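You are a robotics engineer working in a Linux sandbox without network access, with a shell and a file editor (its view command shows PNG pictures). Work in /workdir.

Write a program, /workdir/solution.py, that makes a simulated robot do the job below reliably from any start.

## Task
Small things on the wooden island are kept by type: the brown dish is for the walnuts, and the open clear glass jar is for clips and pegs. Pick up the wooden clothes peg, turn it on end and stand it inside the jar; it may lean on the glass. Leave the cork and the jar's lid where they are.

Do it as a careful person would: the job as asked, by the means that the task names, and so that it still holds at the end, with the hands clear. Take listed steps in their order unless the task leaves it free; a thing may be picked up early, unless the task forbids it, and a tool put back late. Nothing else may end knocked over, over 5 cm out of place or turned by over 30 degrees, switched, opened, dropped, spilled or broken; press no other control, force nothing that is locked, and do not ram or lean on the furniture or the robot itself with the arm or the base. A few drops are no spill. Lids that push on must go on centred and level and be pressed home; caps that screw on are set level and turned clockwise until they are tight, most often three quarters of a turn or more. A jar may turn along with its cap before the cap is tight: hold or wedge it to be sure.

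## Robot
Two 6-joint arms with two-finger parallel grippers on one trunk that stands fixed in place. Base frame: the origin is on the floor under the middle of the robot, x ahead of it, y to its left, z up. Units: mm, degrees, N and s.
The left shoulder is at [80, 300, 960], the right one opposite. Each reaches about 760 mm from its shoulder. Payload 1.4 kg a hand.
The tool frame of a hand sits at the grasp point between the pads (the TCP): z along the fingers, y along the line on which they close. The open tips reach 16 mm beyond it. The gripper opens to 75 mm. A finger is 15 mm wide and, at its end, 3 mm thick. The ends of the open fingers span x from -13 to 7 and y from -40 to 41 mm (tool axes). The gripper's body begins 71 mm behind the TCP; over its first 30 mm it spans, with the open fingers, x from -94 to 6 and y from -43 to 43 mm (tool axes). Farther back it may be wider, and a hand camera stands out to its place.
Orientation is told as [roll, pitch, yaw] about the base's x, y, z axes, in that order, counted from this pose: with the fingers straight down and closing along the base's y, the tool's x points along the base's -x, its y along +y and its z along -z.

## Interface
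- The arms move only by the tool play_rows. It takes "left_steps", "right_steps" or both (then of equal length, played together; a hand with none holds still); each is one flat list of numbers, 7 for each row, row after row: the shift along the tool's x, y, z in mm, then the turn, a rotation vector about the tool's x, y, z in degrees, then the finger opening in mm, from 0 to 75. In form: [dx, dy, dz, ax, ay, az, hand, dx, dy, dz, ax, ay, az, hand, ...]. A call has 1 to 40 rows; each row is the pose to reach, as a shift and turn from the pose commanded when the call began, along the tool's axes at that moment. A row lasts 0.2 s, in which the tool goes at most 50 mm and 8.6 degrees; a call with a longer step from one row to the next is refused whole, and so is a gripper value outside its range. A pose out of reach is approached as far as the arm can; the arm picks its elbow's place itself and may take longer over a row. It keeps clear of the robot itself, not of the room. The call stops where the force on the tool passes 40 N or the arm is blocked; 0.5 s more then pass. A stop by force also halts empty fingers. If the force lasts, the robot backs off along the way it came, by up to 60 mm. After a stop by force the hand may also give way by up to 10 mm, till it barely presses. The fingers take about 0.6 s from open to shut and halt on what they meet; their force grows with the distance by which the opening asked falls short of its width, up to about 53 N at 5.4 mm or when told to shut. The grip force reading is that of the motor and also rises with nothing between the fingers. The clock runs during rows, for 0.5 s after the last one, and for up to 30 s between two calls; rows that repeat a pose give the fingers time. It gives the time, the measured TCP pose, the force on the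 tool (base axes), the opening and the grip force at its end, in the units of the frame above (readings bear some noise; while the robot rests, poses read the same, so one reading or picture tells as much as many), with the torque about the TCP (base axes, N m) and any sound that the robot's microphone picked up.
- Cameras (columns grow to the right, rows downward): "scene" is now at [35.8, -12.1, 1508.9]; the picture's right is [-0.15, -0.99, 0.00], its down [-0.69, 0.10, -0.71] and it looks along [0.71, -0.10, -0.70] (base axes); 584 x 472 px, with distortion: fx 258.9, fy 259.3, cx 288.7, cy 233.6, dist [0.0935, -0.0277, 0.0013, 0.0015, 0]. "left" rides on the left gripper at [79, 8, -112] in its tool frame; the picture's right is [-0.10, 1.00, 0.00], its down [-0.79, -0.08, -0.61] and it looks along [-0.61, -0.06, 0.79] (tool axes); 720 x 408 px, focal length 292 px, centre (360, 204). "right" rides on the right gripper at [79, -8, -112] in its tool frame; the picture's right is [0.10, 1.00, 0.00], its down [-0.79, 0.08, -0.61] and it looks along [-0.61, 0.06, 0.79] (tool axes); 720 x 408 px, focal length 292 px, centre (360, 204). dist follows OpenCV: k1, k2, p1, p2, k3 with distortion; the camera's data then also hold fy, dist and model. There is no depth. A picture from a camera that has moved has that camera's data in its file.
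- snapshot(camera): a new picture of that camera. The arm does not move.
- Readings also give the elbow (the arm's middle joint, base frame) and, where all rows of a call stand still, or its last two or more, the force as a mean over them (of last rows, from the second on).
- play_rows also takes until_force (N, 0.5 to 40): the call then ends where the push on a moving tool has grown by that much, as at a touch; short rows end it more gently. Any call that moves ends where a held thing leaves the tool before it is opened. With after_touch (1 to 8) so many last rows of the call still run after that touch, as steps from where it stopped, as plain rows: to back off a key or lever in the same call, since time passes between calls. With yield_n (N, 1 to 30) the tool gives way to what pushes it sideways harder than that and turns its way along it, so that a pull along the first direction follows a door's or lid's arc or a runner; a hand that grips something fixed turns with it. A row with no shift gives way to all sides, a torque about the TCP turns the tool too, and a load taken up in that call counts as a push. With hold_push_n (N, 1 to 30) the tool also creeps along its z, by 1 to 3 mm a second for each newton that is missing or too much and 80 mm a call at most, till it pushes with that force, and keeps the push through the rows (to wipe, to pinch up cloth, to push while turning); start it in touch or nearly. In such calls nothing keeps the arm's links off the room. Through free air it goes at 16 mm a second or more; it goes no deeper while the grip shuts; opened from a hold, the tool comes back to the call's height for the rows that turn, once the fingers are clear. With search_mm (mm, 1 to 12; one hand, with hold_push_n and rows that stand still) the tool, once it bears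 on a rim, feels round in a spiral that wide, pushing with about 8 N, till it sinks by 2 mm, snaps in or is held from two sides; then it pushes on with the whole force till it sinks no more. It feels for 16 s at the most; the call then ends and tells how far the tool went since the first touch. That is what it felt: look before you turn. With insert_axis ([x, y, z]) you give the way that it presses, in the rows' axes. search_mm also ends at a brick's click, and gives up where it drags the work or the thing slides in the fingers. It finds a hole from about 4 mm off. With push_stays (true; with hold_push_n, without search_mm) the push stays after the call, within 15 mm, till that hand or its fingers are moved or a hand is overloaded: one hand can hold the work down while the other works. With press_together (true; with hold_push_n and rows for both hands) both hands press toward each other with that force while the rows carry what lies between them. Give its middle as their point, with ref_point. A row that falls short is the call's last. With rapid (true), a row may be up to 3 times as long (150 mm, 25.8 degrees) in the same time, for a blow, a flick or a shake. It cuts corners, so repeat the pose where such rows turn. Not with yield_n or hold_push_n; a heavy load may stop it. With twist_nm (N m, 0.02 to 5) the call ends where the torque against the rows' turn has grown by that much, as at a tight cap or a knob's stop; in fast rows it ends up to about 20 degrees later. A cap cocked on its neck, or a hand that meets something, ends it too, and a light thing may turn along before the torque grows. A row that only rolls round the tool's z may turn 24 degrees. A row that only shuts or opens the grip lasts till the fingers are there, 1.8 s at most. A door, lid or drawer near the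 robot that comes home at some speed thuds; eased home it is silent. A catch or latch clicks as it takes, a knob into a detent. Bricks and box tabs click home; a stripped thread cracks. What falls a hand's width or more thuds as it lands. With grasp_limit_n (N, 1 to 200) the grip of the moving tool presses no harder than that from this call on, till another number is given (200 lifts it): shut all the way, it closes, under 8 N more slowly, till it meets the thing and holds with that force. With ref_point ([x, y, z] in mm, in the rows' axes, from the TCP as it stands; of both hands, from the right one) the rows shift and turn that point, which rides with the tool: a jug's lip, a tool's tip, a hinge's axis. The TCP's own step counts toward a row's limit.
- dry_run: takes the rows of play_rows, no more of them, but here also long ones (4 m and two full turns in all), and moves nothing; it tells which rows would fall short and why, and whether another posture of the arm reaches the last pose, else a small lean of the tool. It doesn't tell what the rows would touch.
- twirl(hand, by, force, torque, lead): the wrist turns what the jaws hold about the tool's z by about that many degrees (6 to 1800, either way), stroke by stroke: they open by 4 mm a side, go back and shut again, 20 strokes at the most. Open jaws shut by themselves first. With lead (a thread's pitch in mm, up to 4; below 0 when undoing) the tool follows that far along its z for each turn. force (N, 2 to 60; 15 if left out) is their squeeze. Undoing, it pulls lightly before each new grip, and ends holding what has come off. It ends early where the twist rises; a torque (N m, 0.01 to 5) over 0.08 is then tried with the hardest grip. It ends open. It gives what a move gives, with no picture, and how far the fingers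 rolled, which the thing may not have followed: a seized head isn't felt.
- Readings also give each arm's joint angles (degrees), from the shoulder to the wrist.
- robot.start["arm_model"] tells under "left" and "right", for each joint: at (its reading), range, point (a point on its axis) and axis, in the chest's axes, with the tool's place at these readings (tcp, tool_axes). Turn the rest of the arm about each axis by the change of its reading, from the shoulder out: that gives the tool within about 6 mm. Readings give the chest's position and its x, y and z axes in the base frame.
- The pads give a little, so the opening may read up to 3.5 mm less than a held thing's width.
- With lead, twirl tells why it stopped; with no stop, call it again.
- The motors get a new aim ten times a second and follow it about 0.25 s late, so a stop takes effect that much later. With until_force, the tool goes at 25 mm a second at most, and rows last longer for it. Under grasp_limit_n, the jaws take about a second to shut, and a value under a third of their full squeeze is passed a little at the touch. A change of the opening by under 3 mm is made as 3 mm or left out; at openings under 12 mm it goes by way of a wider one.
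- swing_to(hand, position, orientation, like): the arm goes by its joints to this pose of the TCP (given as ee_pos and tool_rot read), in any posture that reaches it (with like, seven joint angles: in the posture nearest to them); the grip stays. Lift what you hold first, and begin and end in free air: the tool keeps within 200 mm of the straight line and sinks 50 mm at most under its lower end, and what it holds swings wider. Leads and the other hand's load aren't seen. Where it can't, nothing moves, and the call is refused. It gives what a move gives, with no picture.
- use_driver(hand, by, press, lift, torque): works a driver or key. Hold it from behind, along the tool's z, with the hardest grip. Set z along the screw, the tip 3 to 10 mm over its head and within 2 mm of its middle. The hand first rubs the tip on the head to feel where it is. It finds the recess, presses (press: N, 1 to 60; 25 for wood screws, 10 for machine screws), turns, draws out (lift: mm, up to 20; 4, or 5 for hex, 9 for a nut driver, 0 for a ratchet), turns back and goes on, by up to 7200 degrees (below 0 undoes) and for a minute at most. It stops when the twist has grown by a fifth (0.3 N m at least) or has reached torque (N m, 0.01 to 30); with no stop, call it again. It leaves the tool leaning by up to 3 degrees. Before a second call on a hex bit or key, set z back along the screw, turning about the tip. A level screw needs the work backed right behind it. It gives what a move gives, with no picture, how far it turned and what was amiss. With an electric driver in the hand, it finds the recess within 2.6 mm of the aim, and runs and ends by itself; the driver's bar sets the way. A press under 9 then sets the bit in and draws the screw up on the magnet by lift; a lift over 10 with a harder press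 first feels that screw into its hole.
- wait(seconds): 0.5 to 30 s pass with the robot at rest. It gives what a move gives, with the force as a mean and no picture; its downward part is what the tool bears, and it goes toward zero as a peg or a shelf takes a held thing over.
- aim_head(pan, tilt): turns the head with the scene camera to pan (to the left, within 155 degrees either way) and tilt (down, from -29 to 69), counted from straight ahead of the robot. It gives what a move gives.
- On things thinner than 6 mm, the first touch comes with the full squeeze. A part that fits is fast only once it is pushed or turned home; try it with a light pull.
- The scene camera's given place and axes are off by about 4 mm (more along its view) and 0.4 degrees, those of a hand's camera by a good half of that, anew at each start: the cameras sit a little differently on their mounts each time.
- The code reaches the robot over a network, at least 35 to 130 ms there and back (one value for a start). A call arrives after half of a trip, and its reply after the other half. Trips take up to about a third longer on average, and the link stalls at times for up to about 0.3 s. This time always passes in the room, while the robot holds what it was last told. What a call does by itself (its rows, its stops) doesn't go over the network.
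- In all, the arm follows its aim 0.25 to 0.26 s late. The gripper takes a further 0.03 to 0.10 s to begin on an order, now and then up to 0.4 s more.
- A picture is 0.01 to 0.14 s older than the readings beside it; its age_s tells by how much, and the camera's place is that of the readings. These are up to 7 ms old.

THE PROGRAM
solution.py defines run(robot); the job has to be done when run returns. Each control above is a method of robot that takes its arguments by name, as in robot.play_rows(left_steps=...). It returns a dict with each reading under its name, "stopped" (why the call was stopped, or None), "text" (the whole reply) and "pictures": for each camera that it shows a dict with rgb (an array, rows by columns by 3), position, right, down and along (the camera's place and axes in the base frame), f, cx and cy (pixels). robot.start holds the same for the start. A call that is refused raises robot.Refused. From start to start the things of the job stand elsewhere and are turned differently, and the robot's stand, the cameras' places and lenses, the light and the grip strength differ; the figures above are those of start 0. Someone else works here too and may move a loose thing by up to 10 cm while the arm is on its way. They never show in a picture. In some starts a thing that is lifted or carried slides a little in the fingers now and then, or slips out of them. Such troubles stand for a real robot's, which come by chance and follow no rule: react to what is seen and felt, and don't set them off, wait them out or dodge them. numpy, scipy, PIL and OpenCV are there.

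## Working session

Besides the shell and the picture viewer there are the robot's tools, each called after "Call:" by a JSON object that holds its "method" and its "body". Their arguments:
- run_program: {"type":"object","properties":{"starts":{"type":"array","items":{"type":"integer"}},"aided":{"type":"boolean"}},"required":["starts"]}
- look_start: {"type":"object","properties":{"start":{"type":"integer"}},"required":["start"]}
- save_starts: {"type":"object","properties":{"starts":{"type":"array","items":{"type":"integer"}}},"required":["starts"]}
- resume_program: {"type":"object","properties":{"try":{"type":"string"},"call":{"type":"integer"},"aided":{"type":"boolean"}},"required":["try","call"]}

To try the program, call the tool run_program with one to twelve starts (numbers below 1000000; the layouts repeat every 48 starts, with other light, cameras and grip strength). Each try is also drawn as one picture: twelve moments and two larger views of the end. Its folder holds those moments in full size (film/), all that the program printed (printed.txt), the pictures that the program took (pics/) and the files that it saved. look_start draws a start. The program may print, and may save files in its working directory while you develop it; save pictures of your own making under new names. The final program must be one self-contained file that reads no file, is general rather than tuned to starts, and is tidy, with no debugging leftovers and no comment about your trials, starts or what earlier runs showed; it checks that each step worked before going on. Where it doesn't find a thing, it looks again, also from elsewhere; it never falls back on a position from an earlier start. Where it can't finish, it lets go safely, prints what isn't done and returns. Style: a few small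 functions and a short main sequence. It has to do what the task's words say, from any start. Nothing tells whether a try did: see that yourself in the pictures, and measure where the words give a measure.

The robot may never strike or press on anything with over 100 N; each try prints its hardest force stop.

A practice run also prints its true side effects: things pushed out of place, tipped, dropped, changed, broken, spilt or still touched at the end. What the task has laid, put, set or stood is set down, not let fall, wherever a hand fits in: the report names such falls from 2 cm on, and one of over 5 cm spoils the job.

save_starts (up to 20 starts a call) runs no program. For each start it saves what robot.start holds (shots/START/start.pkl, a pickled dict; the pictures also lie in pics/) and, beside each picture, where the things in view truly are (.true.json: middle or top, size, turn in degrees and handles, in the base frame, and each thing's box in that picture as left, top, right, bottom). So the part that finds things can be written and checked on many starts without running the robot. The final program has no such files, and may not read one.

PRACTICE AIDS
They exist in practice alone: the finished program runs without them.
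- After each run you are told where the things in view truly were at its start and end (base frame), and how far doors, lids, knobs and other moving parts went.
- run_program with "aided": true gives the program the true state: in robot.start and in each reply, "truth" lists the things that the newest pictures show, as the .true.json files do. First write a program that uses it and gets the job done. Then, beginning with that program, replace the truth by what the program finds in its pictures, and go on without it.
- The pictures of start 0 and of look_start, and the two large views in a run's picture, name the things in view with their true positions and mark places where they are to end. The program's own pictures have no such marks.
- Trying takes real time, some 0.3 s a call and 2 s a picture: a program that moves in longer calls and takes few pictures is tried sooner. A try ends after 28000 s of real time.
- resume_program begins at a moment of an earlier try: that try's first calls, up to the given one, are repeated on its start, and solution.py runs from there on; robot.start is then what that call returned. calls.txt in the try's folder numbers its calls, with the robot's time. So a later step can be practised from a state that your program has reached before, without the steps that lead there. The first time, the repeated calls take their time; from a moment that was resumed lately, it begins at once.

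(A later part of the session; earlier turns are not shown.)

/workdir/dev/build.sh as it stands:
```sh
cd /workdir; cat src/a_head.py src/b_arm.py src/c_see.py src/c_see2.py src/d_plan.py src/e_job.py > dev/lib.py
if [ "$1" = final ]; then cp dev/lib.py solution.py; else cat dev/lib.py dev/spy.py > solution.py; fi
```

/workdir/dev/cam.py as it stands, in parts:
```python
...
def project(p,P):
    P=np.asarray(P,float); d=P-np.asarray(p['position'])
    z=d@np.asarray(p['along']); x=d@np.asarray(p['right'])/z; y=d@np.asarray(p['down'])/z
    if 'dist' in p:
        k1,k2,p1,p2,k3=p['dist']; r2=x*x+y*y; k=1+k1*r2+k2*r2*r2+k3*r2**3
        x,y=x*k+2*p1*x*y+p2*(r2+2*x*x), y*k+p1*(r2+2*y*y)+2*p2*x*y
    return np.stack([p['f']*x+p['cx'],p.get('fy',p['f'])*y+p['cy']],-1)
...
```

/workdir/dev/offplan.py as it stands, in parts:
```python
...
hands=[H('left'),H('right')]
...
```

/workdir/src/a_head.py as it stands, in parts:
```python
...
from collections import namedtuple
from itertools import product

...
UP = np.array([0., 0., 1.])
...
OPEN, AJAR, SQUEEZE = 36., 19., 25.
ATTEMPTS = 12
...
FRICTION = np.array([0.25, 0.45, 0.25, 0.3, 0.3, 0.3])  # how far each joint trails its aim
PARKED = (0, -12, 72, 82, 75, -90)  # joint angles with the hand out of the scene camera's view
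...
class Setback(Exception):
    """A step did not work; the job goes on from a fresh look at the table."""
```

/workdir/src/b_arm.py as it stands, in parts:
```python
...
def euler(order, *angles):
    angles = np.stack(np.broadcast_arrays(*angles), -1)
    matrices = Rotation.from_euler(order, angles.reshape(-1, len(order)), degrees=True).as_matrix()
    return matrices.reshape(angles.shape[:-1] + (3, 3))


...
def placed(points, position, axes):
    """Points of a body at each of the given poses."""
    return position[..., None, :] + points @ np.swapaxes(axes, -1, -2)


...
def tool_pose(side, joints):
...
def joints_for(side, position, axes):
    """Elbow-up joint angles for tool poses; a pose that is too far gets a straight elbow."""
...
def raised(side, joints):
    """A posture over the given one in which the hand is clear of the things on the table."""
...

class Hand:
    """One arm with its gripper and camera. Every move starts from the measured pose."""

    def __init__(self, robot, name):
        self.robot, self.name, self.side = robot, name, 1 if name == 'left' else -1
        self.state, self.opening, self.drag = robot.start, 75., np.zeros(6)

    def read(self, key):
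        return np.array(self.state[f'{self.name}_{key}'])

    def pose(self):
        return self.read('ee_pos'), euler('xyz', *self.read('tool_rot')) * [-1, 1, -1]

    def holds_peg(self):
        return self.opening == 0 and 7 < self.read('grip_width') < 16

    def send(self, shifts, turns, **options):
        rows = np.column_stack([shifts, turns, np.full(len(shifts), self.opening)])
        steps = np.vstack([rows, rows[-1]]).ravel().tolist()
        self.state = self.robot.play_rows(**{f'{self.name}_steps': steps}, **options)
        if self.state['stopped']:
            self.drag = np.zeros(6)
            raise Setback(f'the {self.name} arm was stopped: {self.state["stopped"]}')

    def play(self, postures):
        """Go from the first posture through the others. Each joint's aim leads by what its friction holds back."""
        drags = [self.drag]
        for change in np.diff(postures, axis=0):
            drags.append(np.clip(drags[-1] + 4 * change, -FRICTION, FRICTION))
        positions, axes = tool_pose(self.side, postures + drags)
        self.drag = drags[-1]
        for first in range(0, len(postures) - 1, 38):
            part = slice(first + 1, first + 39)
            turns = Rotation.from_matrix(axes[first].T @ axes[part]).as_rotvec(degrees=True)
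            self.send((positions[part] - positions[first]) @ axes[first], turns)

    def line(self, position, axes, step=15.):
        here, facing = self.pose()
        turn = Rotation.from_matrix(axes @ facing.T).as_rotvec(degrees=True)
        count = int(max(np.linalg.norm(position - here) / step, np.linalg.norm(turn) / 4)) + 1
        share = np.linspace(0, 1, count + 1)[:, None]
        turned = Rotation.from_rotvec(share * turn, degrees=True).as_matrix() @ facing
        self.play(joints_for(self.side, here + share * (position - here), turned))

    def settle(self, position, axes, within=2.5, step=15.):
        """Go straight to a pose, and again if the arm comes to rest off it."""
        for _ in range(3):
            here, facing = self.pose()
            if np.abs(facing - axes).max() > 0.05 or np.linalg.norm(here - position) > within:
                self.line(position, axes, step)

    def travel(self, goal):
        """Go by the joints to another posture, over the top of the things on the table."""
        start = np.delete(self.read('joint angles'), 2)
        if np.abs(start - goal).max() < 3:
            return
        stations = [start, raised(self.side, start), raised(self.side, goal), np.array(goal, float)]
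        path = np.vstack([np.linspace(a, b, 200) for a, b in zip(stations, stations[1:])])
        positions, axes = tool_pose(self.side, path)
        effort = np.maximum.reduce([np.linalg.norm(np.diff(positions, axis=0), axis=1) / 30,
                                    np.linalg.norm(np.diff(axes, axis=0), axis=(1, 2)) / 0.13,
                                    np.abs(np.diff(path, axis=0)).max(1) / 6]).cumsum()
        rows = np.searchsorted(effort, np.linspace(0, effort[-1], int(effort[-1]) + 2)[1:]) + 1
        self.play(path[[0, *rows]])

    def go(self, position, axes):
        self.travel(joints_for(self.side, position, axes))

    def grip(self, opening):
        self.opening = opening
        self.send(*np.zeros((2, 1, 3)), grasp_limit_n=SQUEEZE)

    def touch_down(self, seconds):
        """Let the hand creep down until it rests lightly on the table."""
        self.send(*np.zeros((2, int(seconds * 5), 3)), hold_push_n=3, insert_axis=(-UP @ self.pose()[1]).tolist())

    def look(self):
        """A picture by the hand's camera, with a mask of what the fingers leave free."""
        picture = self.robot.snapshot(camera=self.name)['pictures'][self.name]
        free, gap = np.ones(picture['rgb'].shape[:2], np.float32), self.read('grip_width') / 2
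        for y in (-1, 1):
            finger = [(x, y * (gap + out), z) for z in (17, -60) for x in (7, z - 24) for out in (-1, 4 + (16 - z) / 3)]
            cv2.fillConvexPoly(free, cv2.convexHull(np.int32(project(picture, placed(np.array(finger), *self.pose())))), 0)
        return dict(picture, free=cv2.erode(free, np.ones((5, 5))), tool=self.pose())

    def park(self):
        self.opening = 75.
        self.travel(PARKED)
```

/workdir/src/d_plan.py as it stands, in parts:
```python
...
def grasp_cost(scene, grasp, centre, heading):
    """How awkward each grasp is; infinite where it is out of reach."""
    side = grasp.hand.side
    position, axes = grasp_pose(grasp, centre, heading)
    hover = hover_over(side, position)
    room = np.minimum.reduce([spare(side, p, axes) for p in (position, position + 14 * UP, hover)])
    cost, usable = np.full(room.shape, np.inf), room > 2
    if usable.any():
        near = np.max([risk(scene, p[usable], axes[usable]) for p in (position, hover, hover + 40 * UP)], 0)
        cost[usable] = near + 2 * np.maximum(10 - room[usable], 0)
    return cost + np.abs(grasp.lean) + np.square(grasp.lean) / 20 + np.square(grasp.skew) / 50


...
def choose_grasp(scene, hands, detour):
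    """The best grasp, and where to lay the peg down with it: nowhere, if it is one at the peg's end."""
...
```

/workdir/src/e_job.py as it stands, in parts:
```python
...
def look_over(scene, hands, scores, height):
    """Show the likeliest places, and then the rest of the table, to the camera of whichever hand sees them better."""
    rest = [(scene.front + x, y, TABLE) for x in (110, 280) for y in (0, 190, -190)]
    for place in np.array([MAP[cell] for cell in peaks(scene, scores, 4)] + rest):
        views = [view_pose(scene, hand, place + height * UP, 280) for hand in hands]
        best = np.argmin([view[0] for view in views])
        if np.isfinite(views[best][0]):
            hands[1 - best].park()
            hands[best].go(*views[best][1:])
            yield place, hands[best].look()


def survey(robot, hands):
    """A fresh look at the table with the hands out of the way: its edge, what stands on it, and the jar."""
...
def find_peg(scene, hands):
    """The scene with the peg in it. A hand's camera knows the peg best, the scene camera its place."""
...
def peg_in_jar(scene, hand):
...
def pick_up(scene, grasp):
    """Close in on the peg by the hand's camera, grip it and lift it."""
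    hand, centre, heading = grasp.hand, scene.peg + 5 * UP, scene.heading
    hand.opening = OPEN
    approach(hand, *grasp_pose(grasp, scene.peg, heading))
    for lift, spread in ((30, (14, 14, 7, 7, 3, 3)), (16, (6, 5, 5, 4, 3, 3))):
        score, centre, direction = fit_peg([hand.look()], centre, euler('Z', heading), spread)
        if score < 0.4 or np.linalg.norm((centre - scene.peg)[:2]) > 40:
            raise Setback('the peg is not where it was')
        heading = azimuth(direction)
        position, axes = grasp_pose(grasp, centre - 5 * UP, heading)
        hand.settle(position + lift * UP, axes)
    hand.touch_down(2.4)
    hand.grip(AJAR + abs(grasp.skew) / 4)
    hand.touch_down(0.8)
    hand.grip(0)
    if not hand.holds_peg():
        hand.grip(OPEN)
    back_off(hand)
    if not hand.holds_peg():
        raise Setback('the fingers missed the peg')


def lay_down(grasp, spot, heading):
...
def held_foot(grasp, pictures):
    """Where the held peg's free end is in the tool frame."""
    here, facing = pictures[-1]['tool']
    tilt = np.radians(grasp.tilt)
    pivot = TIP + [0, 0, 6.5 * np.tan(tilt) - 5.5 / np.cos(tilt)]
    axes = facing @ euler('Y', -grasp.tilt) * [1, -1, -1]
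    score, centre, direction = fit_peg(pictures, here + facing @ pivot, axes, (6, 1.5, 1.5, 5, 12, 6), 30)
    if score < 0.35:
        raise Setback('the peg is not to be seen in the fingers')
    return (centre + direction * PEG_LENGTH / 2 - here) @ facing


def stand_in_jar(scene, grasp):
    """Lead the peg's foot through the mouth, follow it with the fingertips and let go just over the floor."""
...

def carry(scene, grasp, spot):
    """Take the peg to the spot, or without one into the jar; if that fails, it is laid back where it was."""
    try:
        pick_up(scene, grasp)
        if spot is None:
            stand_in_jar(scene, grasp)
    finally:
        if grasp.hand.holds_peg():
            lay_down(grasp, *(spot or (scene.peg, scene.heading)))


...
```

```bash
cd /workdir; grep -v "^  #" runs/016_start11/log.txt | cut -c1-150 | head -80; grep -n -B8 -A2 "stopped" runs/016_start11/log.txt | cut -c1-170
```

```text
 fit_jar 0 35 0.39 [ 753.   -78.  1038.6] | [755.0, -88.0, 924.0]
done survey
 fit_peg 1 (6, 6) 0.54 [634.7  24.5 928.9] az 4 el 5 | ([607.0, -8.0, 925.0], -176.0, 0, [920.0, 930.0])
 sightings [('1.23', array([635.,  25.]))]
FOUND 2 [620. -18. 920.] 2 [753. -78. 920.] | ([607.0, -8.0, 925.0], -176.0, 0, [920.0, 930.0])
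GRASP right [180   0 -45   0   0] (array([ 545., -260.,  920.]), 300.0) [51.2 17.8 74.   8.   4.5]
 fit_peg 3 (14, 14) 0.50 [609.3   4.7 935.6] az 6 el 2 | ([607.0, -8.0, 925.0], -176.0, 0, [920.0, 930.0])
 fit_peg 4 (6, 5) 0.31 [604.5  -1.3 929.3] az 2 el 0 | ([607.0, -8.0, 925.0], -176.0, 0, [920.0, 930.0])
SETBACK in pick_up the peg is not where it was
 fit_jar 5 35 0.38 [ 753.8  -77.6 1038. ] | [755.0, -88.0, 924.0]
done survey
 fit_peg 6 (6, 6) 0.55 [604.2   7.9 922.5] az 2 el -3 | ([607.0, -8.0, 925.0], -176.0, 0, [920.0, 930.0])
 fit_peg 7 (6, 6) 0.51 [ 637.3 -121.4  929.8] az 4 el 3 | ([607.0, -8.0, 925.0], -176.0, 0, [920.0, 930.0])
 fit_peg 8 (6, 6) 0.26 [707.9 -67.  918.4] az 73 el 1 | ([607.0, -8.0, 925.0], -176.0, 0, [920.0, 930.0])
 sightings [('1.29', array([604.,   8.])), ('0.95', array([ 637., -121.])), ('0.56', array([708., -67.]))]
FOUND 9 [610. -18. 920.] 1 [753.8 -77.6 920. ] | ([607.0, -8.0, 925.0], -176.0, 0, [920.0, 930.0])
GRASP right [180   0 -45   0   0] (array([ 545., -260.,  920.]), 300.0) [51.2 17.8 74.   8.   4.5]
 fit_peg 10 (14, 14) 0.47 [609.6   4.4 936.3] az 6 el 3 | ([607.0, -8.0, 925.0], -176.0, 0, [920.0, 930.0])
SETBACK in pick_up the right arm was stopped: stopped in row 2 (right hand): the force on the tool passed its limit at 40 N (the readings are from aft
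 fit_jar 11 35 0.38 [ 753.   -78.2 1039.2] | [755.0, -88.0, 924.0]
done survey
 fit_peg 12 (6, 6) 0.55 [634.8  23.8 928.9] az 4 el 5 | ([607.0, -8.0, 925.0], -176.0, 0, [920.0, 930.0])
 fit_peg 13 (6, 6) 0.30 [800.6 -77.6 916.4] az 146 el 7 | ([607.0, -8.0, 925.0], -176.0, 0, [920.0, 930.0])
 sightings [('1.25', array([635.,  24.])), ('0.60', array([801., -78.]))]
FOUND 14 [614. -18. 920.] 2 [753.  -78.2 920. ] | ([607.0, -8.0, 925.0], -176.0, 0, [920.0, 930.0])
GRASP right [180   0 -45   0   0] (array([ 545., -260.,  920.]), 300.0) [51.2 17.8 74.   8.   4.5]
 fit_peg 15 (14, 14) 0.49 [608.7   4.7 936.4] az 6 el 3 | ([607.0, -8.0, 925.0], -176.0, 0, [920.0, 930.0])
 fit_peg 16 (6, 5) 0.42 [609.8   6.  929.6] az 7 el -2 | ([607.0, -8.0, 925.0], -176.0, 0, [920.0, 930.0])
done pick_up
done lay_down
 fit_jar 17 35 0.39 [ 758.8  -76.1 1036. ] | [755.0, -88.0, 924.0]
done survey
 fit_peg 18 (6, 6) 0.54 [ 572.2 -248.9  925.8] az 117 el -4 | ([547.0, -258.0, 925.0], 120.0, 0, [920.0, 930.0])
 sightings [('1.23', array([ 572., -249.]))]
FOUND 19 [ 556. -276.  920.] 118 [758.8 -76.1 920. ] | ([547.0, -258.0, 925.0], 120.0, 0, [920.0, 930.0])
GRASP right [180.   0.  10.   4. -28.] None [53.8 17.8 76.   8.   3.5]
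 fit_peg 20 (14, 14) 0.61 [ 553.6 -249.3  934.3] az 121 el -2 | ([547.0, -258.0, 925.0], 120.0, 0, [920.0, 930.0])
 fit_peg 21 (6, 5) 0.68 [ 552.2 -247.6  927. ] az 121 el 3 | ([547.0, -258.0, 925.0], 120.0, 0, [920.0, 930.0])
done pick_up
 fit_jar 22 12 0.40 [ 753.   -82.8 1039.9] | [755.0, -88.0, 924.0]
 fit_jar 23 12 0.40 [ 751.1  -77.4 1037.9] | [755.0, -88.0, 924.0]
 fit_peg 24 (6, 1.5) 0.54 [ 593.7  -82.4 1050.6] az 24 el -85 | ([595.0, -89.0, 1034.0], -148.0, 92, [998.0, 1070.0])
FOOT [47.8 -0.6 56.7]
SETBACK in stand_in_jar the peg has shifted in the fingers
done lay_down
 fit_jar 25 35 0.40 [ 753.4  -78.2 1038.8] | [755.0, -88.0, 924.0]
done survey
 fit_jar 26 12 0.27 [ 756.6  -83.9 1035.4] | [755.0, -88.0, 924.0]
 fit_jar 27 12 0.47 [ 752.6  -76.1 1038.3] | [755.0, -88.0, 924.0]
 fit_peg 28 (2, 3) 0.23 [751.4 -98.3 987.8] az 169 el 75 | ([555.0, -279.0, 925.0], 118.0, 0, [920.0, 930.0])
INJAR False ([555.0, -279.0, 925.0], 118.0, 0, [920.0, 930.0])
 fit_peg 29 (6, 6) 0.53 [ 577.1 -272.6  931.4] az 116 el -3 | ([555.0, -279.0, 925.0], 118.0, 0, [920.0, 930.0])
 sightings [('1.21', array([ 577., -273.]))]
FOUND 30 [ 562. -296.  920.] 118 [753.4 -78.2 920. ] | ([555.0, -279.0, 925.0], 118.0, 0, [920.0, 930.0])
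GRASP right [180.   0.  10.   4. -28.] None [51.2 17.7 74.   8.   4.5]
 fit_peg 31 (14, 14) 0.67 [ 562.9 -270.5  930.9] az 119 el -2 | ([555.0, -279.0, 925.0], 118.0, 0, [920.0, 930.0])
 fit_peg 32 (6, 5) 0.71 [ 561.5 -269.9  926.7] az 119 el 4 | ([555.0, -279.0, 925.0], 118.0, 0, [920.0, 930.0])
done pick_up
 fit_jar 33 12 0.28 [ 755.9  -83.  1035.8] | [755.0, -88.0, 924.0]
 fit_jar 34 12 0.45 [ 755.1  -74.5 1047.6] | [755.0, -88.0, 924.0]
 fit_peg 35 (6, 1.5) 0.68 [ 580.3  -85.5 1073.5] az -160 el -70 | ([573.0, -96.0, 1056.0], 20.0, 59, [1023.0, 1090.0])
FOOT [62.2  0.4 33.9]
 fit_jar 36 6 0.47 [ 748.9  -89.2 1031. ] | [755.0, -88.0, 924.0]
done stand_in_jar
 fit_jar 37 35 0.37 [ 752.9  -78.3 1038.7] | [755.0, -88.0, 924.0]
done survey
 fit_jar 38 12 0.29 [ 756.5  -82.5 1035.8] | [755.0, -88.0, 924.0]
 fit_jar 39 12 0.48 [ 753.9  -75.9 1038.1] | [755.0, -88.0, 924.0]
 fit_peg 40 (2, 3) 0.49 [747.9 -73.3 988.5] az -180 el 73 | ([758.0, -84.0, 959.0], 17.0, 63, [924.0, 994.0])
INJAR True ([758.0, -84.0, 959.0], 17.0, 63, [924.0, 994.0])
27- sightings [('1.29', array([604.,   8.])), ('0.95', array([ 637., -121.])), ('0.56', array([708., -67.]))]
28-FOUND 9 [610. -18. 920.] 1 [753.8 -77.6 920. ] | ([607.0, -8.0, 925.0], -176.0, 0, [920.0, 930.0])
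29-GRASP right [180   0 -45   0   0] (array([ 545., -260.,  920.]), 300.0) [51.2 17.8 74.   8.   4.5]
30-  #23 61.2 l n18 d291 [359.7, 300.0, 1201.1] [1.0, -0.5, 0.9] 75.0 [  0 -12   0  72  81  75 -90] 
31-  #24 66.8 r n25 d401 [567.5, -31.4, 1000.6] [1.7, 0.6, 3.0] 35.9 [ 32  44   0  47  48 111  23] 
32- fit_peg 10 (14, 14) 0.47 [609.6   4.4 936.3] az 6 el 3 | ([607.0, -8.0, 925.0], -176.0, 0, [920.0, 930.0])
33-  #26 69.5 r n5 d49 [599.4, 4.9, 990.5] [-5.0, -4.1, 1.5] 35.9 [ 33  62   0  18  56 109  20] 
34-  #27 70.5 r n2 d17 [598.4, 0.2, 973.4] [-9.2, -5.6, 1.6] 35.9 [ 33  62   0  20  56 109  20] 
35:  #28 71.8 r n2 d7 [591.3, -1.7, 950.7] [-5.6, -4.3, -5.3] 35.9 [ 33  62   0  24  56 109  20] stopped in row 2 (right hand): the force on the tool passed its limit 
36:SETBACK in pick_up the right arm was stopped: stopped in row 2 (right hand): the force on the tool passed its limit at 40 N (the readings are from after the stop); the
37-  #29 77.6 r n26 d454 [356.5, -300.4, 1199.6] [1.9, 0.6, 3.6] 75.0 [  0 -12   0  72  82  75 -90] 
38-  #32 83.6 r n17 d280 [569.4, -153.5, 1112.9] [-4.1, -2.3, -1.5] 75.0 [16 34  0 38 60 90  0] 
```

```bash
cd /workdir; for s in 0 2 4 5 6 7 8 9 10 12 13; do echo == $s; grep -E "^(FOUND|GRASP|FOOT|INJAR|SETBACK)" runs/016_start$s/log.txt | cut -c1-140; done
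```

```text
== 0
FOUND 4 [592.  10. 920.] 150 [ 498.2 -149.9  920. ] | ([589.0, 4.0, 925.0], -33.0, 0, [920.0, 930.0])
GRASP left [  0   0 -40   0   0] (array([405., -60., 920.]), 156.0) [ 14.6 -45.8  51.    8.   19.2]
FOUND 10 [402. -50. 920.] 152 [ 498.4 -149.6  920. ] | ([403.0, -58.0, 925.0], -27.0, 0, [920.0, 930.0])
GRASP right [180.   0.  30.   0. -28.] None [ 1.2 18.9 45.   8.  24.5]
SETBACK in pick_up the peg is not where it was
INJAR False ([379.0, -131.0, 925.0], -18.0, 0, [920.0, 930.0])
FOUND 21 [ 380. -128.  920.] 162 [ 498.8 -149.7  920. ] | ([379.0, -131.0, 925.0], -18.0, 0, [920.0, 930.0])
GRASP right [180. -10.  30.   0. -28.] None [ 1.2 18.9 45.   8.  24.5]
FOOT [51.8 -0.  52.2]
INJAR True ([501.0, -145.0, 960.0], 15.0, 90, [924.0, 996.0])
== 2
FOUND 4 [570. 122. 920.] 30 [513.8 -49.6 920. ] | ([565.0, 122.0, 925.0], 28.0, 0, [920.0, 930.0])
GRASP left [180  -9 -30   0   0] (array([519., 180., 920.]), 48.0) [  1.2 -37.6  45.    8.   24.5]
SETBACK in pick_up the peg is not where it was
FOUND 11 [610.  56. 920.] 37 [513.9 -49.8 920. ] | ([607.0, 56.0, 925.0], 34.0, 0, [920.0, 930.0])
GRASP left [180 -27 -40   6   0] (array([479.,  80., 920.]), 36.0) [  1.2 -37.6  45.    8.   24.5]
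FOUND 18 [476.  74. 920.] 37 [513.3 -49.2 920. ] | ([479.0, 79.0, 925.0], 35.0, 0, [920.0, 930.0])
GRASP left [  0.   0.  30.   0. -28.] None [  1.2 -37.6  45.    8.   24.5]
FOOT [54.6 -1.5 50.4]
INJAR True ([522.0, -46.0, 960.0], 143.0, 71, [924.0, 995.0])
== 4
FOUND 3 [394. 194. 920.] 60 [498.8  48.3 920. ] | ([394.0, 195.0, 925.0], -120.0, 0, [920.0, 930.0])
GRASP left [  0.  -5.  30.   0. -28.] None [  1.2 -29.8  45.    8.   24.5]
FOOT [50.  -0.5 52.6]
INJAR True ([502.0, 48.0, 960.0], -32.0, 70, [924.0, 995.0])
== 5
FOUND 4 [576. 126. 920.] 23 [582.5 -31.1 920. ] | ([582.0, 119.0, 925.0], -161.0, 0, [920.0, 930.0])
GRASP left [  0.  20.  30.   0. -28.] None [ 12.5 -32.4  50.    8.   20. ]
FOOT [53.   1.5 54.9]
INJAR True ([587.0, -27.0, 960.0], -34.0, 72, [924.0, 996.0])
== 6
FOUND 7 [448.  -2. 920.] 144 [547.3 -20.8 920. ] | ([439.0, -2.0, 925.0], 147.0, 0, [920.0, 930.0])
GRASP right [180.   0.  30.   4. -28.] None [ 1.2 29.8 45.   8.  24.5]
FOOT [51.5 -1.4 51.3]
INJAR True ([558.0, -10.0, 960.0], 28.0, 70, [924.0, 995.0])
== 7
FOUND 2 [512.  40. 920.] 139 [ 444.3 -113.1  920. ] | ([520.0, 32.0, 925.0], -42.0, 0, [920.0, 930.0])
GRASP right [180.  15.  30.   8. -28.] None [ 1.2 25.9 45.   8.  24.5]
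FOOT [54.5  0.7 48.1]
INJAR True ([453.0, -110.0, 960.0], -154.0, 72, [924.0, 995.0])
== 8
FOUND 4 [532. 114. 920.] 145 [536.3 -57.  920. ] | ([532.0, 116.0, 925.0], -37.0, 0, [920.0, 930.0])
GRASP left [  0   0 -20   0   0] (array([447., 120., 920.]), 96.0) [  1.2 -36.9  45.    8.   24.5]
FOUND 10 [440. 132. 920.] 97 [536.2 -56.7 920. ] | ([447.0, 128.0, 925.0], -87.0, 0, [920.0, 930.0])
GRASP left [  0   0 -20   0   0] (array([447., 240., 920.]), 240.0) [  1.2 -36.8  45.    8.   24.5]
FOUND 16 [432. 232. 920.] 59 [536.1 -56.9 920. ] | ([439.0, 231.0, 925.0], 57.0, 0, [920.0, 930.0])
GRASP left [  0.   0.  30.   0. -28.] None [  1.2 -36.9  45.    8.   24.5]
FOOT [54.1  0.1 45.6]
INJAR True ([542.0, -71.0, 960.0], 134.0, 71, [924.0, 995.0])
== 9
FOUND 3 [484.  -6. 920.] 76 [511.6 -91.  920. ] | ([484.0, -12.0, 925.0], -103.0, 0, [920.0, 930.0])
GRASP left [180.   5.  30.   0. -28.] None [  3.7 -40.9  46.    8.   23.5]
SETBACK in pick_up the peg is not where it was
INJAR False ([430.0, 16.0, 925.0], -105.0, 0, [920.0, 930.0])
FOUND 13 [432.  22. 920.] 72 [ 502.4 -110.9  920. ] | ([430.0, 16.0, 925.0], -105.0, 0, [920.0, 930.0])
GRASP left [180.   5.  30.   0. -28.] None [  6.  -42.9  47.    8.   22.6]
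FOOT [56.6  0.5 35.5]
INJAR True ([512.0, -111.0, 960.0], 139.0, 90, [924.0, 996.0])
== 10
FOUND 4 [568. 134. 920.] 126 [524.8 -42.  920. ] | ([567.0, 140.0, 925.0], -49.0, 0, [920.0, 930.0])
GRASP left [  0   0 -30   0   8] (array([483., 100., 920.]), 216.0) [  1.2 -36.3  45.    8.   24.5]
FOUND 10 [498. 112. 920.] 40 [524.9 -42.7 920. ] | ([493.0, 117.0, 925.0], 41.0, 0, [920.0, 930.0])
GRASP left [  0.   0.  30.   0. -28.] None [  1.2 -36.4  45.    8.   24.5]
FOOT [53.2  1.1 44.1]
INJAR True ([524.0, -34.0, 959.0], 155.0, 67, [924.0, 994.0])
== 12
FOUND 3 [566.  32. 920.] 20 [ 499.5 -168.2  920. ] | ([562.0, 31.0, 925.0], 17.0, 0, [920.0, 930.0])
GRASP right [180   0 -40   0   0] (array([517., -60., 920.]), 324.0) [ 1.2 16.7 45.   8.  24.5]
FOUND 10 [506. -54. 920.] 144 [ 499.5 -168.2  920. ] | ([507.0, -51.0, 925.0], -36.0, 0, [920.0, 930.0])
GRASP right [180.   0.  30.   0. -28.] None [ 1.2 16.7 45.   8.  24.5]
FOOT [41.5  1.9 56.9]
INJAR True ([508.0, -166.0, 960.0], -160.0, 90, [924.0, 996.0])
== 13
FOUND 3 [600.  48. 920.] 38 [453.2   6.9 920. ] | ([587.0, 47.0, 925.0], -141.0, 0, [920.0, 930.0])
GRASP right [180  18 -50   0  -8] (array([ 439., -140.,  920.]), 324.0) [ 1.2 38.  45.   8.  24.5]
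FOUND 9 [ 444. -144.  920.] 144 [453.1   7.  920. ] | ([438.0, -140.0, 925.0], 145.0, 0, [920.0, 930.0])
GRASP right [180.   0.  30.   0. -28.] None [ 1.2 38.  45.   8.  24.5]
SETBACK in pick_up the peg is not where it was
INJAR False ([473.0, -82.0, 925.0], 167.0, 0, [920.0, 930.0])
FOUND 24 [478. -80. 920.] 163 [453.2   7.1 920. ] | ([473.0, -82.0, 925.0], 167.0, 0, [920.0, 930.0])
GRASP right [  0   0 -10 -12  -8] (array([ 419., -120.,  920.]), 144.0) [ 1.2 38.  45.   8.  24.5]
FOUND 30 [ 420. -120.  920.] 144 [453.1   7.2 920. ] | ([416.0, -118.0, 925.0], 146.0, 0, [920.0, 930.0])
GRASP right [180.   0.  30.   0. -28.] None [ 1.2 38.  45.   8.  24.5]
FOOT [54.7  2.5 50.7]
INJAR True ([462.0, 17.0, 959.0], 41.0, 69, [924.0, 995.0])
```

```bash
cd /workdir; cp -r src src_v2; python - <<'E'
import re
p='src/b_arm.py'; s=open(p).read()
a=s.index('class Hand:'); 
s=s[:a]+'''class Hand:
    """One arm with its gripper and camera. Every move starts from the measured pose."""

    def __init__(self, robot, name):
        self.robot, self.name, self.side = robot, name, 1 if name == 'left' else -1
        self.state, self.opening, self.drag, self.partner = robot.start, 75., np.zeros(6), None

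    def read(self, key):
        return np.array(self.state[f'{self.name}_{key}'])

    def pose(self):
        return self.read('ee_pos'), euler('xyz', *self.read('tool_rot')) * [-1, 1, -1]

    def holds_peg(self):
        return self.opening == 0 and 7 < self.read('grip_width') < 16

    def send(self, shifts, turns, **options):
        rows = np.column_stack([shifts, turns, np.full(len(shifts), self.opening)])
        steps = np.vstack([rows, rows[-1]]).ravel().tolist()
        try:
            self.state = self.robot.play_rows(**{f'{self.name}_steps': steps}, **options)
        except self.robot.Refused as refusal:
            raise Setback(f'a move of the {self.name} arm was refused: {refusal}') from refusal
        if self.state['stopped']:
            self.drag = np.zeros(6)
            raise Setback(f'the {self.name} arm was stopped: {self.state["stopped"]}')

    def follow(self, path, step, joint_step):
        """Follow a dense path of postures in rows of that size. Each joint's aim leads by what friction holds back."""
        positions, axes = tool_pose(self.side, path)
        effort = np.maximum.reduce([np.linalg.norm(np.diff(positions, axis=0), axis=1) / step,
                                    np.linalg.norm(np.diff(axes, axis=0), axis=(1, 2)) / 0.13,
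                                    np.abs(np.diff(path, axis=0)).max(1) / joint_step]).cumsum()
        postures = path[[0, *np.searchsorted(effort, np.linspace(0, effort[-1], int(effort[-1]) + 2)[1:-1]) + 1, -1]]
        drags = [self.drag]
        for change in np.diff(postures, axis=0):
            drags.append(np.clip(drags[-1] + 4 * change, -FRICTION, FRICTION))
        positions, axes = tool_pose(self.side, postures + drags)
        self.drag = drags[-1]
        for first in range(0, len(postures) - 1, 38):
            part = slice(first + 1, first + 39)
            turns = Rotation.from_matrix(axes[first].T @ axes[part]).as_rotvec(degrees=True)
            self.send((positions[part] - positions[first]) @ axes[first], turns)

    def line(self, position, axes, step=15.):
        here, facing = self.pose()
        share = np.linspace(0, 1, 400)[:, None]
        turned = Rotation.from_rotvec(share * Rotation.from_matrix(axes @ facing.T).as_rotvec()).as_matrix() @ facing
        self.follow(joints_for(self.side, here + share * (position - here), turned), step, 2)

    def settle(self, position, axes, within=2.5, step=15.):
        """Go straight to a pose, and again if the arm comes to rest off it."""
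        for _ in range(3):
            here, facing = self.pose()
            if np.abs(facing - axes).max() > 0.05 or np.linalg.norm(here - position) > within:
                self.line(position, axes, step)

    def travel(self, goal):
        """Go by the joints to another posture, over the top of the things on the table."""
        start = np.delete(self.read('joint angles'), 2)
        if np.abs(start - goal).max() > 3:
            stations = [start, raised(self.side, start), raised(self.side, goal), np.array(goal, float)]
            self.follow(np.vstack([np.linspace(a, b, 200) for a, b in zip(stations, stations[1:])]), 30, 6)

    def park(self):
        self.opening = 75.
        self.travel(PARKED)

    def go(self, position, axes):
        """Travel to a pose, with the other arm out of the way."""
        self.partner.park()
        self.travel(joints_for(self.side, position, axes))

    def grip(self, opening):
        self.opening = opening
        self.send(*np.zeros((2, 1, 3)), grasp_limit_n=SQUEEZE)

    def touch_down(self, seconds):
        """Let the hand creep down until it rests lightly on the table."""
        self.send(*np.zeros((2, int(seconds * 5), 3)), hold_push_n=3, insert_axis=(-UP @ self.pose()[1]).tolist())

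    def look(self):
        """A picture by the hand's camera, with a mask of what the fingers leave free."""
        picture = self.robot.snapshot(camera=self.name)['pictures'][self.name]
        free, gap = np.ones(picture['rgb'].shape[:2], np.float32), self.read('grip_width') / 2
        finger = np.array([(x, gap + out, z) for z in (17, -60) for x in (7, z - 24) for out in (-1, 4 + (16 - z) / 3)])
        for y in (-1, 1):
            corners = project(picture, placed(finger * [1, y, 1], *self.pose()))
            cv2.fillConvexPoly(free, cv2.convexHull(np.int32(corners)), 0)
        return dict(picture, free=cv2.erode(free, np.ones((5, 5))))
'''
open(p,'w').write(s)

p='src/d_plan.py'; s=open(p).read()
s=s.replace("""        cost[usable] = near + 2 * np.maximum(10 - room[usable], 0)
""","""        stretch = np.maximum(42 - joints_for(side, position[usable], axes[usable])[:, 2], 0)
        cost[usable] = near + 2 * np.maximum(10 - room[usable], 0) + stretch
""")
open(p,'w').write(s)

p='src/e_job.py'; s=open(p).read()
s=s.replace("""            hands[1 - best].park()
""","")
s=s.replace("""    for lift, spread in ((30, (14, 14, 7, 7, 3, 3)), (16, (6, 5, 5, 4, 3, 3))):""","""    for lift, spread, least in ((30, (14, 14, 7, 7, 3, 3), 0.4), (16, (6, 5, 5, 4, 3, 3), 0.3)):""")
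s=s.replace("if score < 0.4 or np.linalg","if score < least or np.linalg")
s=s.replace("here, facing = pictures[-1]['tool']","here, facing = grasp.hand.pose()")
a=s.index('def carry(')
s=s[:a]+'''def put_peg_in_jar(robot, hands):
    """Work in rounds, each from a fresh look at the table, until the peg is seen standing in the jar."""
    carrier = None
    for attempt in range(ATTEMPTS):
        try:
            scene = survey(robot, hands)
            if carrier and peg_in_jar(scene, carrier):
                return True
            scene, carrier = find_peg(scene, hands), None
            grasp, spot = choose_grasp(scene, hands, detour=25 + 10 * attempt)
            try:
                pick_up(scene, grasp)
                if spot is None:
                    carrier = grasp.hand
                    stand_in_jar(scene, grasp)
            finally:
                if grasp.hand.holds_peg():
                    lay_down(grasp, *(spot or (scene.peg, scene.heading)))
        except Setback as setback:
            print(f'Looking again, since {setback}.')
    return False


def run(robot):
    left, right = Hand(robot, 'left'), Hand(robot, 'right')
    left.partner, right.partner = right, left
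    done = put_peg_in_jar(robot, (left, right))
    for hand in (left, right):
        with suppress(Setback):
            hand.park()
    print('The peg stands in the jar.' if done else 'Not done: the peg was not seen standing in the jar.')
'''
open(p,'w').write(s)
p='src/a_head.py'; s=open(p).read()
s=s.replace("from itertools import product","from contextlib import suppress\nfrom itertools import product")
open(p,'w').write(s)
E
sh dev/build.sh; cat dev/offplan.py; cat dev/cam.py | head -40
```

```text
import sys,time; sys.path[:0]=['/workdir','/workdir/dev']
import cam; from solution import *
class H:
    def __init__(s,n): s.name=n; s.side=1 if n=='left' else -1
hands=[H('left'),H('right')]
def clearance(t,position,axes,jar=True):
    P=placed(HAND,position,axes); out={}
    def cyl(c,r,h): return np.maximum(np.linalg.norm(P[:,:2]-c[:2],axis=1)-r,P[:,2]-TABLE-h).min()
    if jar: out['jar']=cyl(np.array(t['goal']['top']),33,89)
    if 'jar lid' in t: out['lid']=cyl(np.array(t['jar lid']['centre']),32,14)
    if 'cork' in t: out['cork']=cyl(np.array(t['cork']['centre']),11,38)
    if 'nut cracker' in t:
        c=np.array(t['nut cracker']['centre']); d=P-c
        out['nc']=min(np.maximum.reduce([abs(d[:,0])-45,abs(d[:,1])-150,P[:,2]-TABLE-25]).min(),
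          np.maximum.reduce([abs(d[:,0])-18,abs(d[:,1])-145,P[:,2]-TABLE-80-0.62*np.maximum(125-d[:,1],0)]).min())
    k=min(out,key=out.get); return f'{k}{out[k]:.0f}' if out[k]<25 else ''
def scene_of(i):
    t=cam.truth(i); pic=cam.start(i)['pictures']['scene']
    peg=np.array([*t['clothes peg']['centre'][:2],TABLE]); jar=np.array([*t['goal']['top'][:2],TABLE]); yaw=t['clothes peg']['yaw']
    front=front_edge(pic); half=euler('Z',yaw)[:,0]*36
    return t,Scene(pic['position'],front,clutter_map(pic,front,[(peg-half,peg+half,64),(jar,jar+89*UP,110)]),jar,peg,yaw)
if __name__=='__main__':
  for i in map(int,sys.argv[1:]) if sys.argv[1:] else range(32):
    t,sc=scene_of(i)
    if i>=48:
      rng=np.random.default_rng(i)
      while True:
        pg=sc.peg+np.r_[rng.uniform(-75,75,2),0]
        if pg[0]>sc.front+50 and np.linalg.norm(pg-sc.jar)>85 and clutter_at(sc,pg[None])[0]==0: break
      sc=sc._replace(peg=pg,heading=sc.heading+rng.uniform(-20,20))
    t0=time.time(); o=[]
    try:
      for k in range(4):
        g,spot=choose_grasp(sc,hands,25+15*k); o.append(f"{g.hand.name[0]}{[int(v) for v in g[1:]]} c{float(grasp_cost(sc,g,sc.peg[None],np.array([sc.heading]))[0]):.0f} {clearance(t,*grasp_pose(g,sc.peg,sc.heading))}")
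        if spot is None:
            c,d,th,fw,dp=way_in(sc,g.hand); p,a,th=mouth_pose(g.hand.side,d,sc.jar+euler('Z',d)@[fw,0,89-dp],TIP_CORNER,th); o.append(f'th{th} f{fw} d{dp:.0f} c{c:.0f} {clearance(t,p,a,False)}'); break
        s,h=spot; o.append(f"-> {s[:2].astype(int)} {h:.0f} {clearance(t,*grasp_pose(g._replace(skew=0),s,h))}"); sc=sc._replace(peg=s,heading=h)
    except Setback as e: o.append(str(e))
    print(i%48,int(sc.front-t['nut cracker']['centre'][0]+162) if 'nut cracker' in t else '?',*o,f'{time.time()-t0:.1f}s')
import numpy as np, cv2, json, pickle
def project(p,P):
    P=np.asarray(P,float); d=P-np.asarray(p['position'])
    z=d@np.asarray(p['along']); x=d@np.asarray(p['right'])/z; y=d@np.asarray(p['down'])/z
    if 'dist' in p:
        k1,k2,p1,p2,k3=p['dist']; r2=x*x+y*y; k=1+k1*r2+k2*r2*r2+k3*r2**3
        x,y=x*k+2*p1*x*y+p2*(r2+2*x*x), y*k+p1*(r2+2*y*y)+2*p2*x*y
    return np.stack([p['f']*x+p['cx'],p.get('fy',p['f'])*y+p['cy']],-1)
def truth(i):
    d={}
    for c in ('scene','left','right'):
        for x in json.load(open(f'/workdir/shots/{i}/pics/000_{c}.true.json'))['things']:
            if 'centre' in x: d.setdefault(x['name'],x)
            elif 'top' in x: d.setdefault('goal',x)
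    return d
def start(i): return pickle.load(open(f'/workdir/shots/{i}/start.pkl','rb'))
def load(path):
    p=json.load(open(path[:-4]+'.json')); p['rgb']=cv2.imread(path)[...,::-1].copy()
    for k in ('position','right','down','along'): p[k]=np.array(p[k])
    return p
def rectify(p,o,a,b,ar,br,s):
    A,B=np.meshgrid(np.arange(ar[0],ar[1],1/s),np.arange(br[0],br[1],1/s))
    uv=project(p,np.asarray(o)+A[...,None]*a+B[...,None]*b).astype(np.float32)
    return cv2.remap(p['rgb'],uv[...,0],uv[...,1],cv2.INTER_CUBIC)
```

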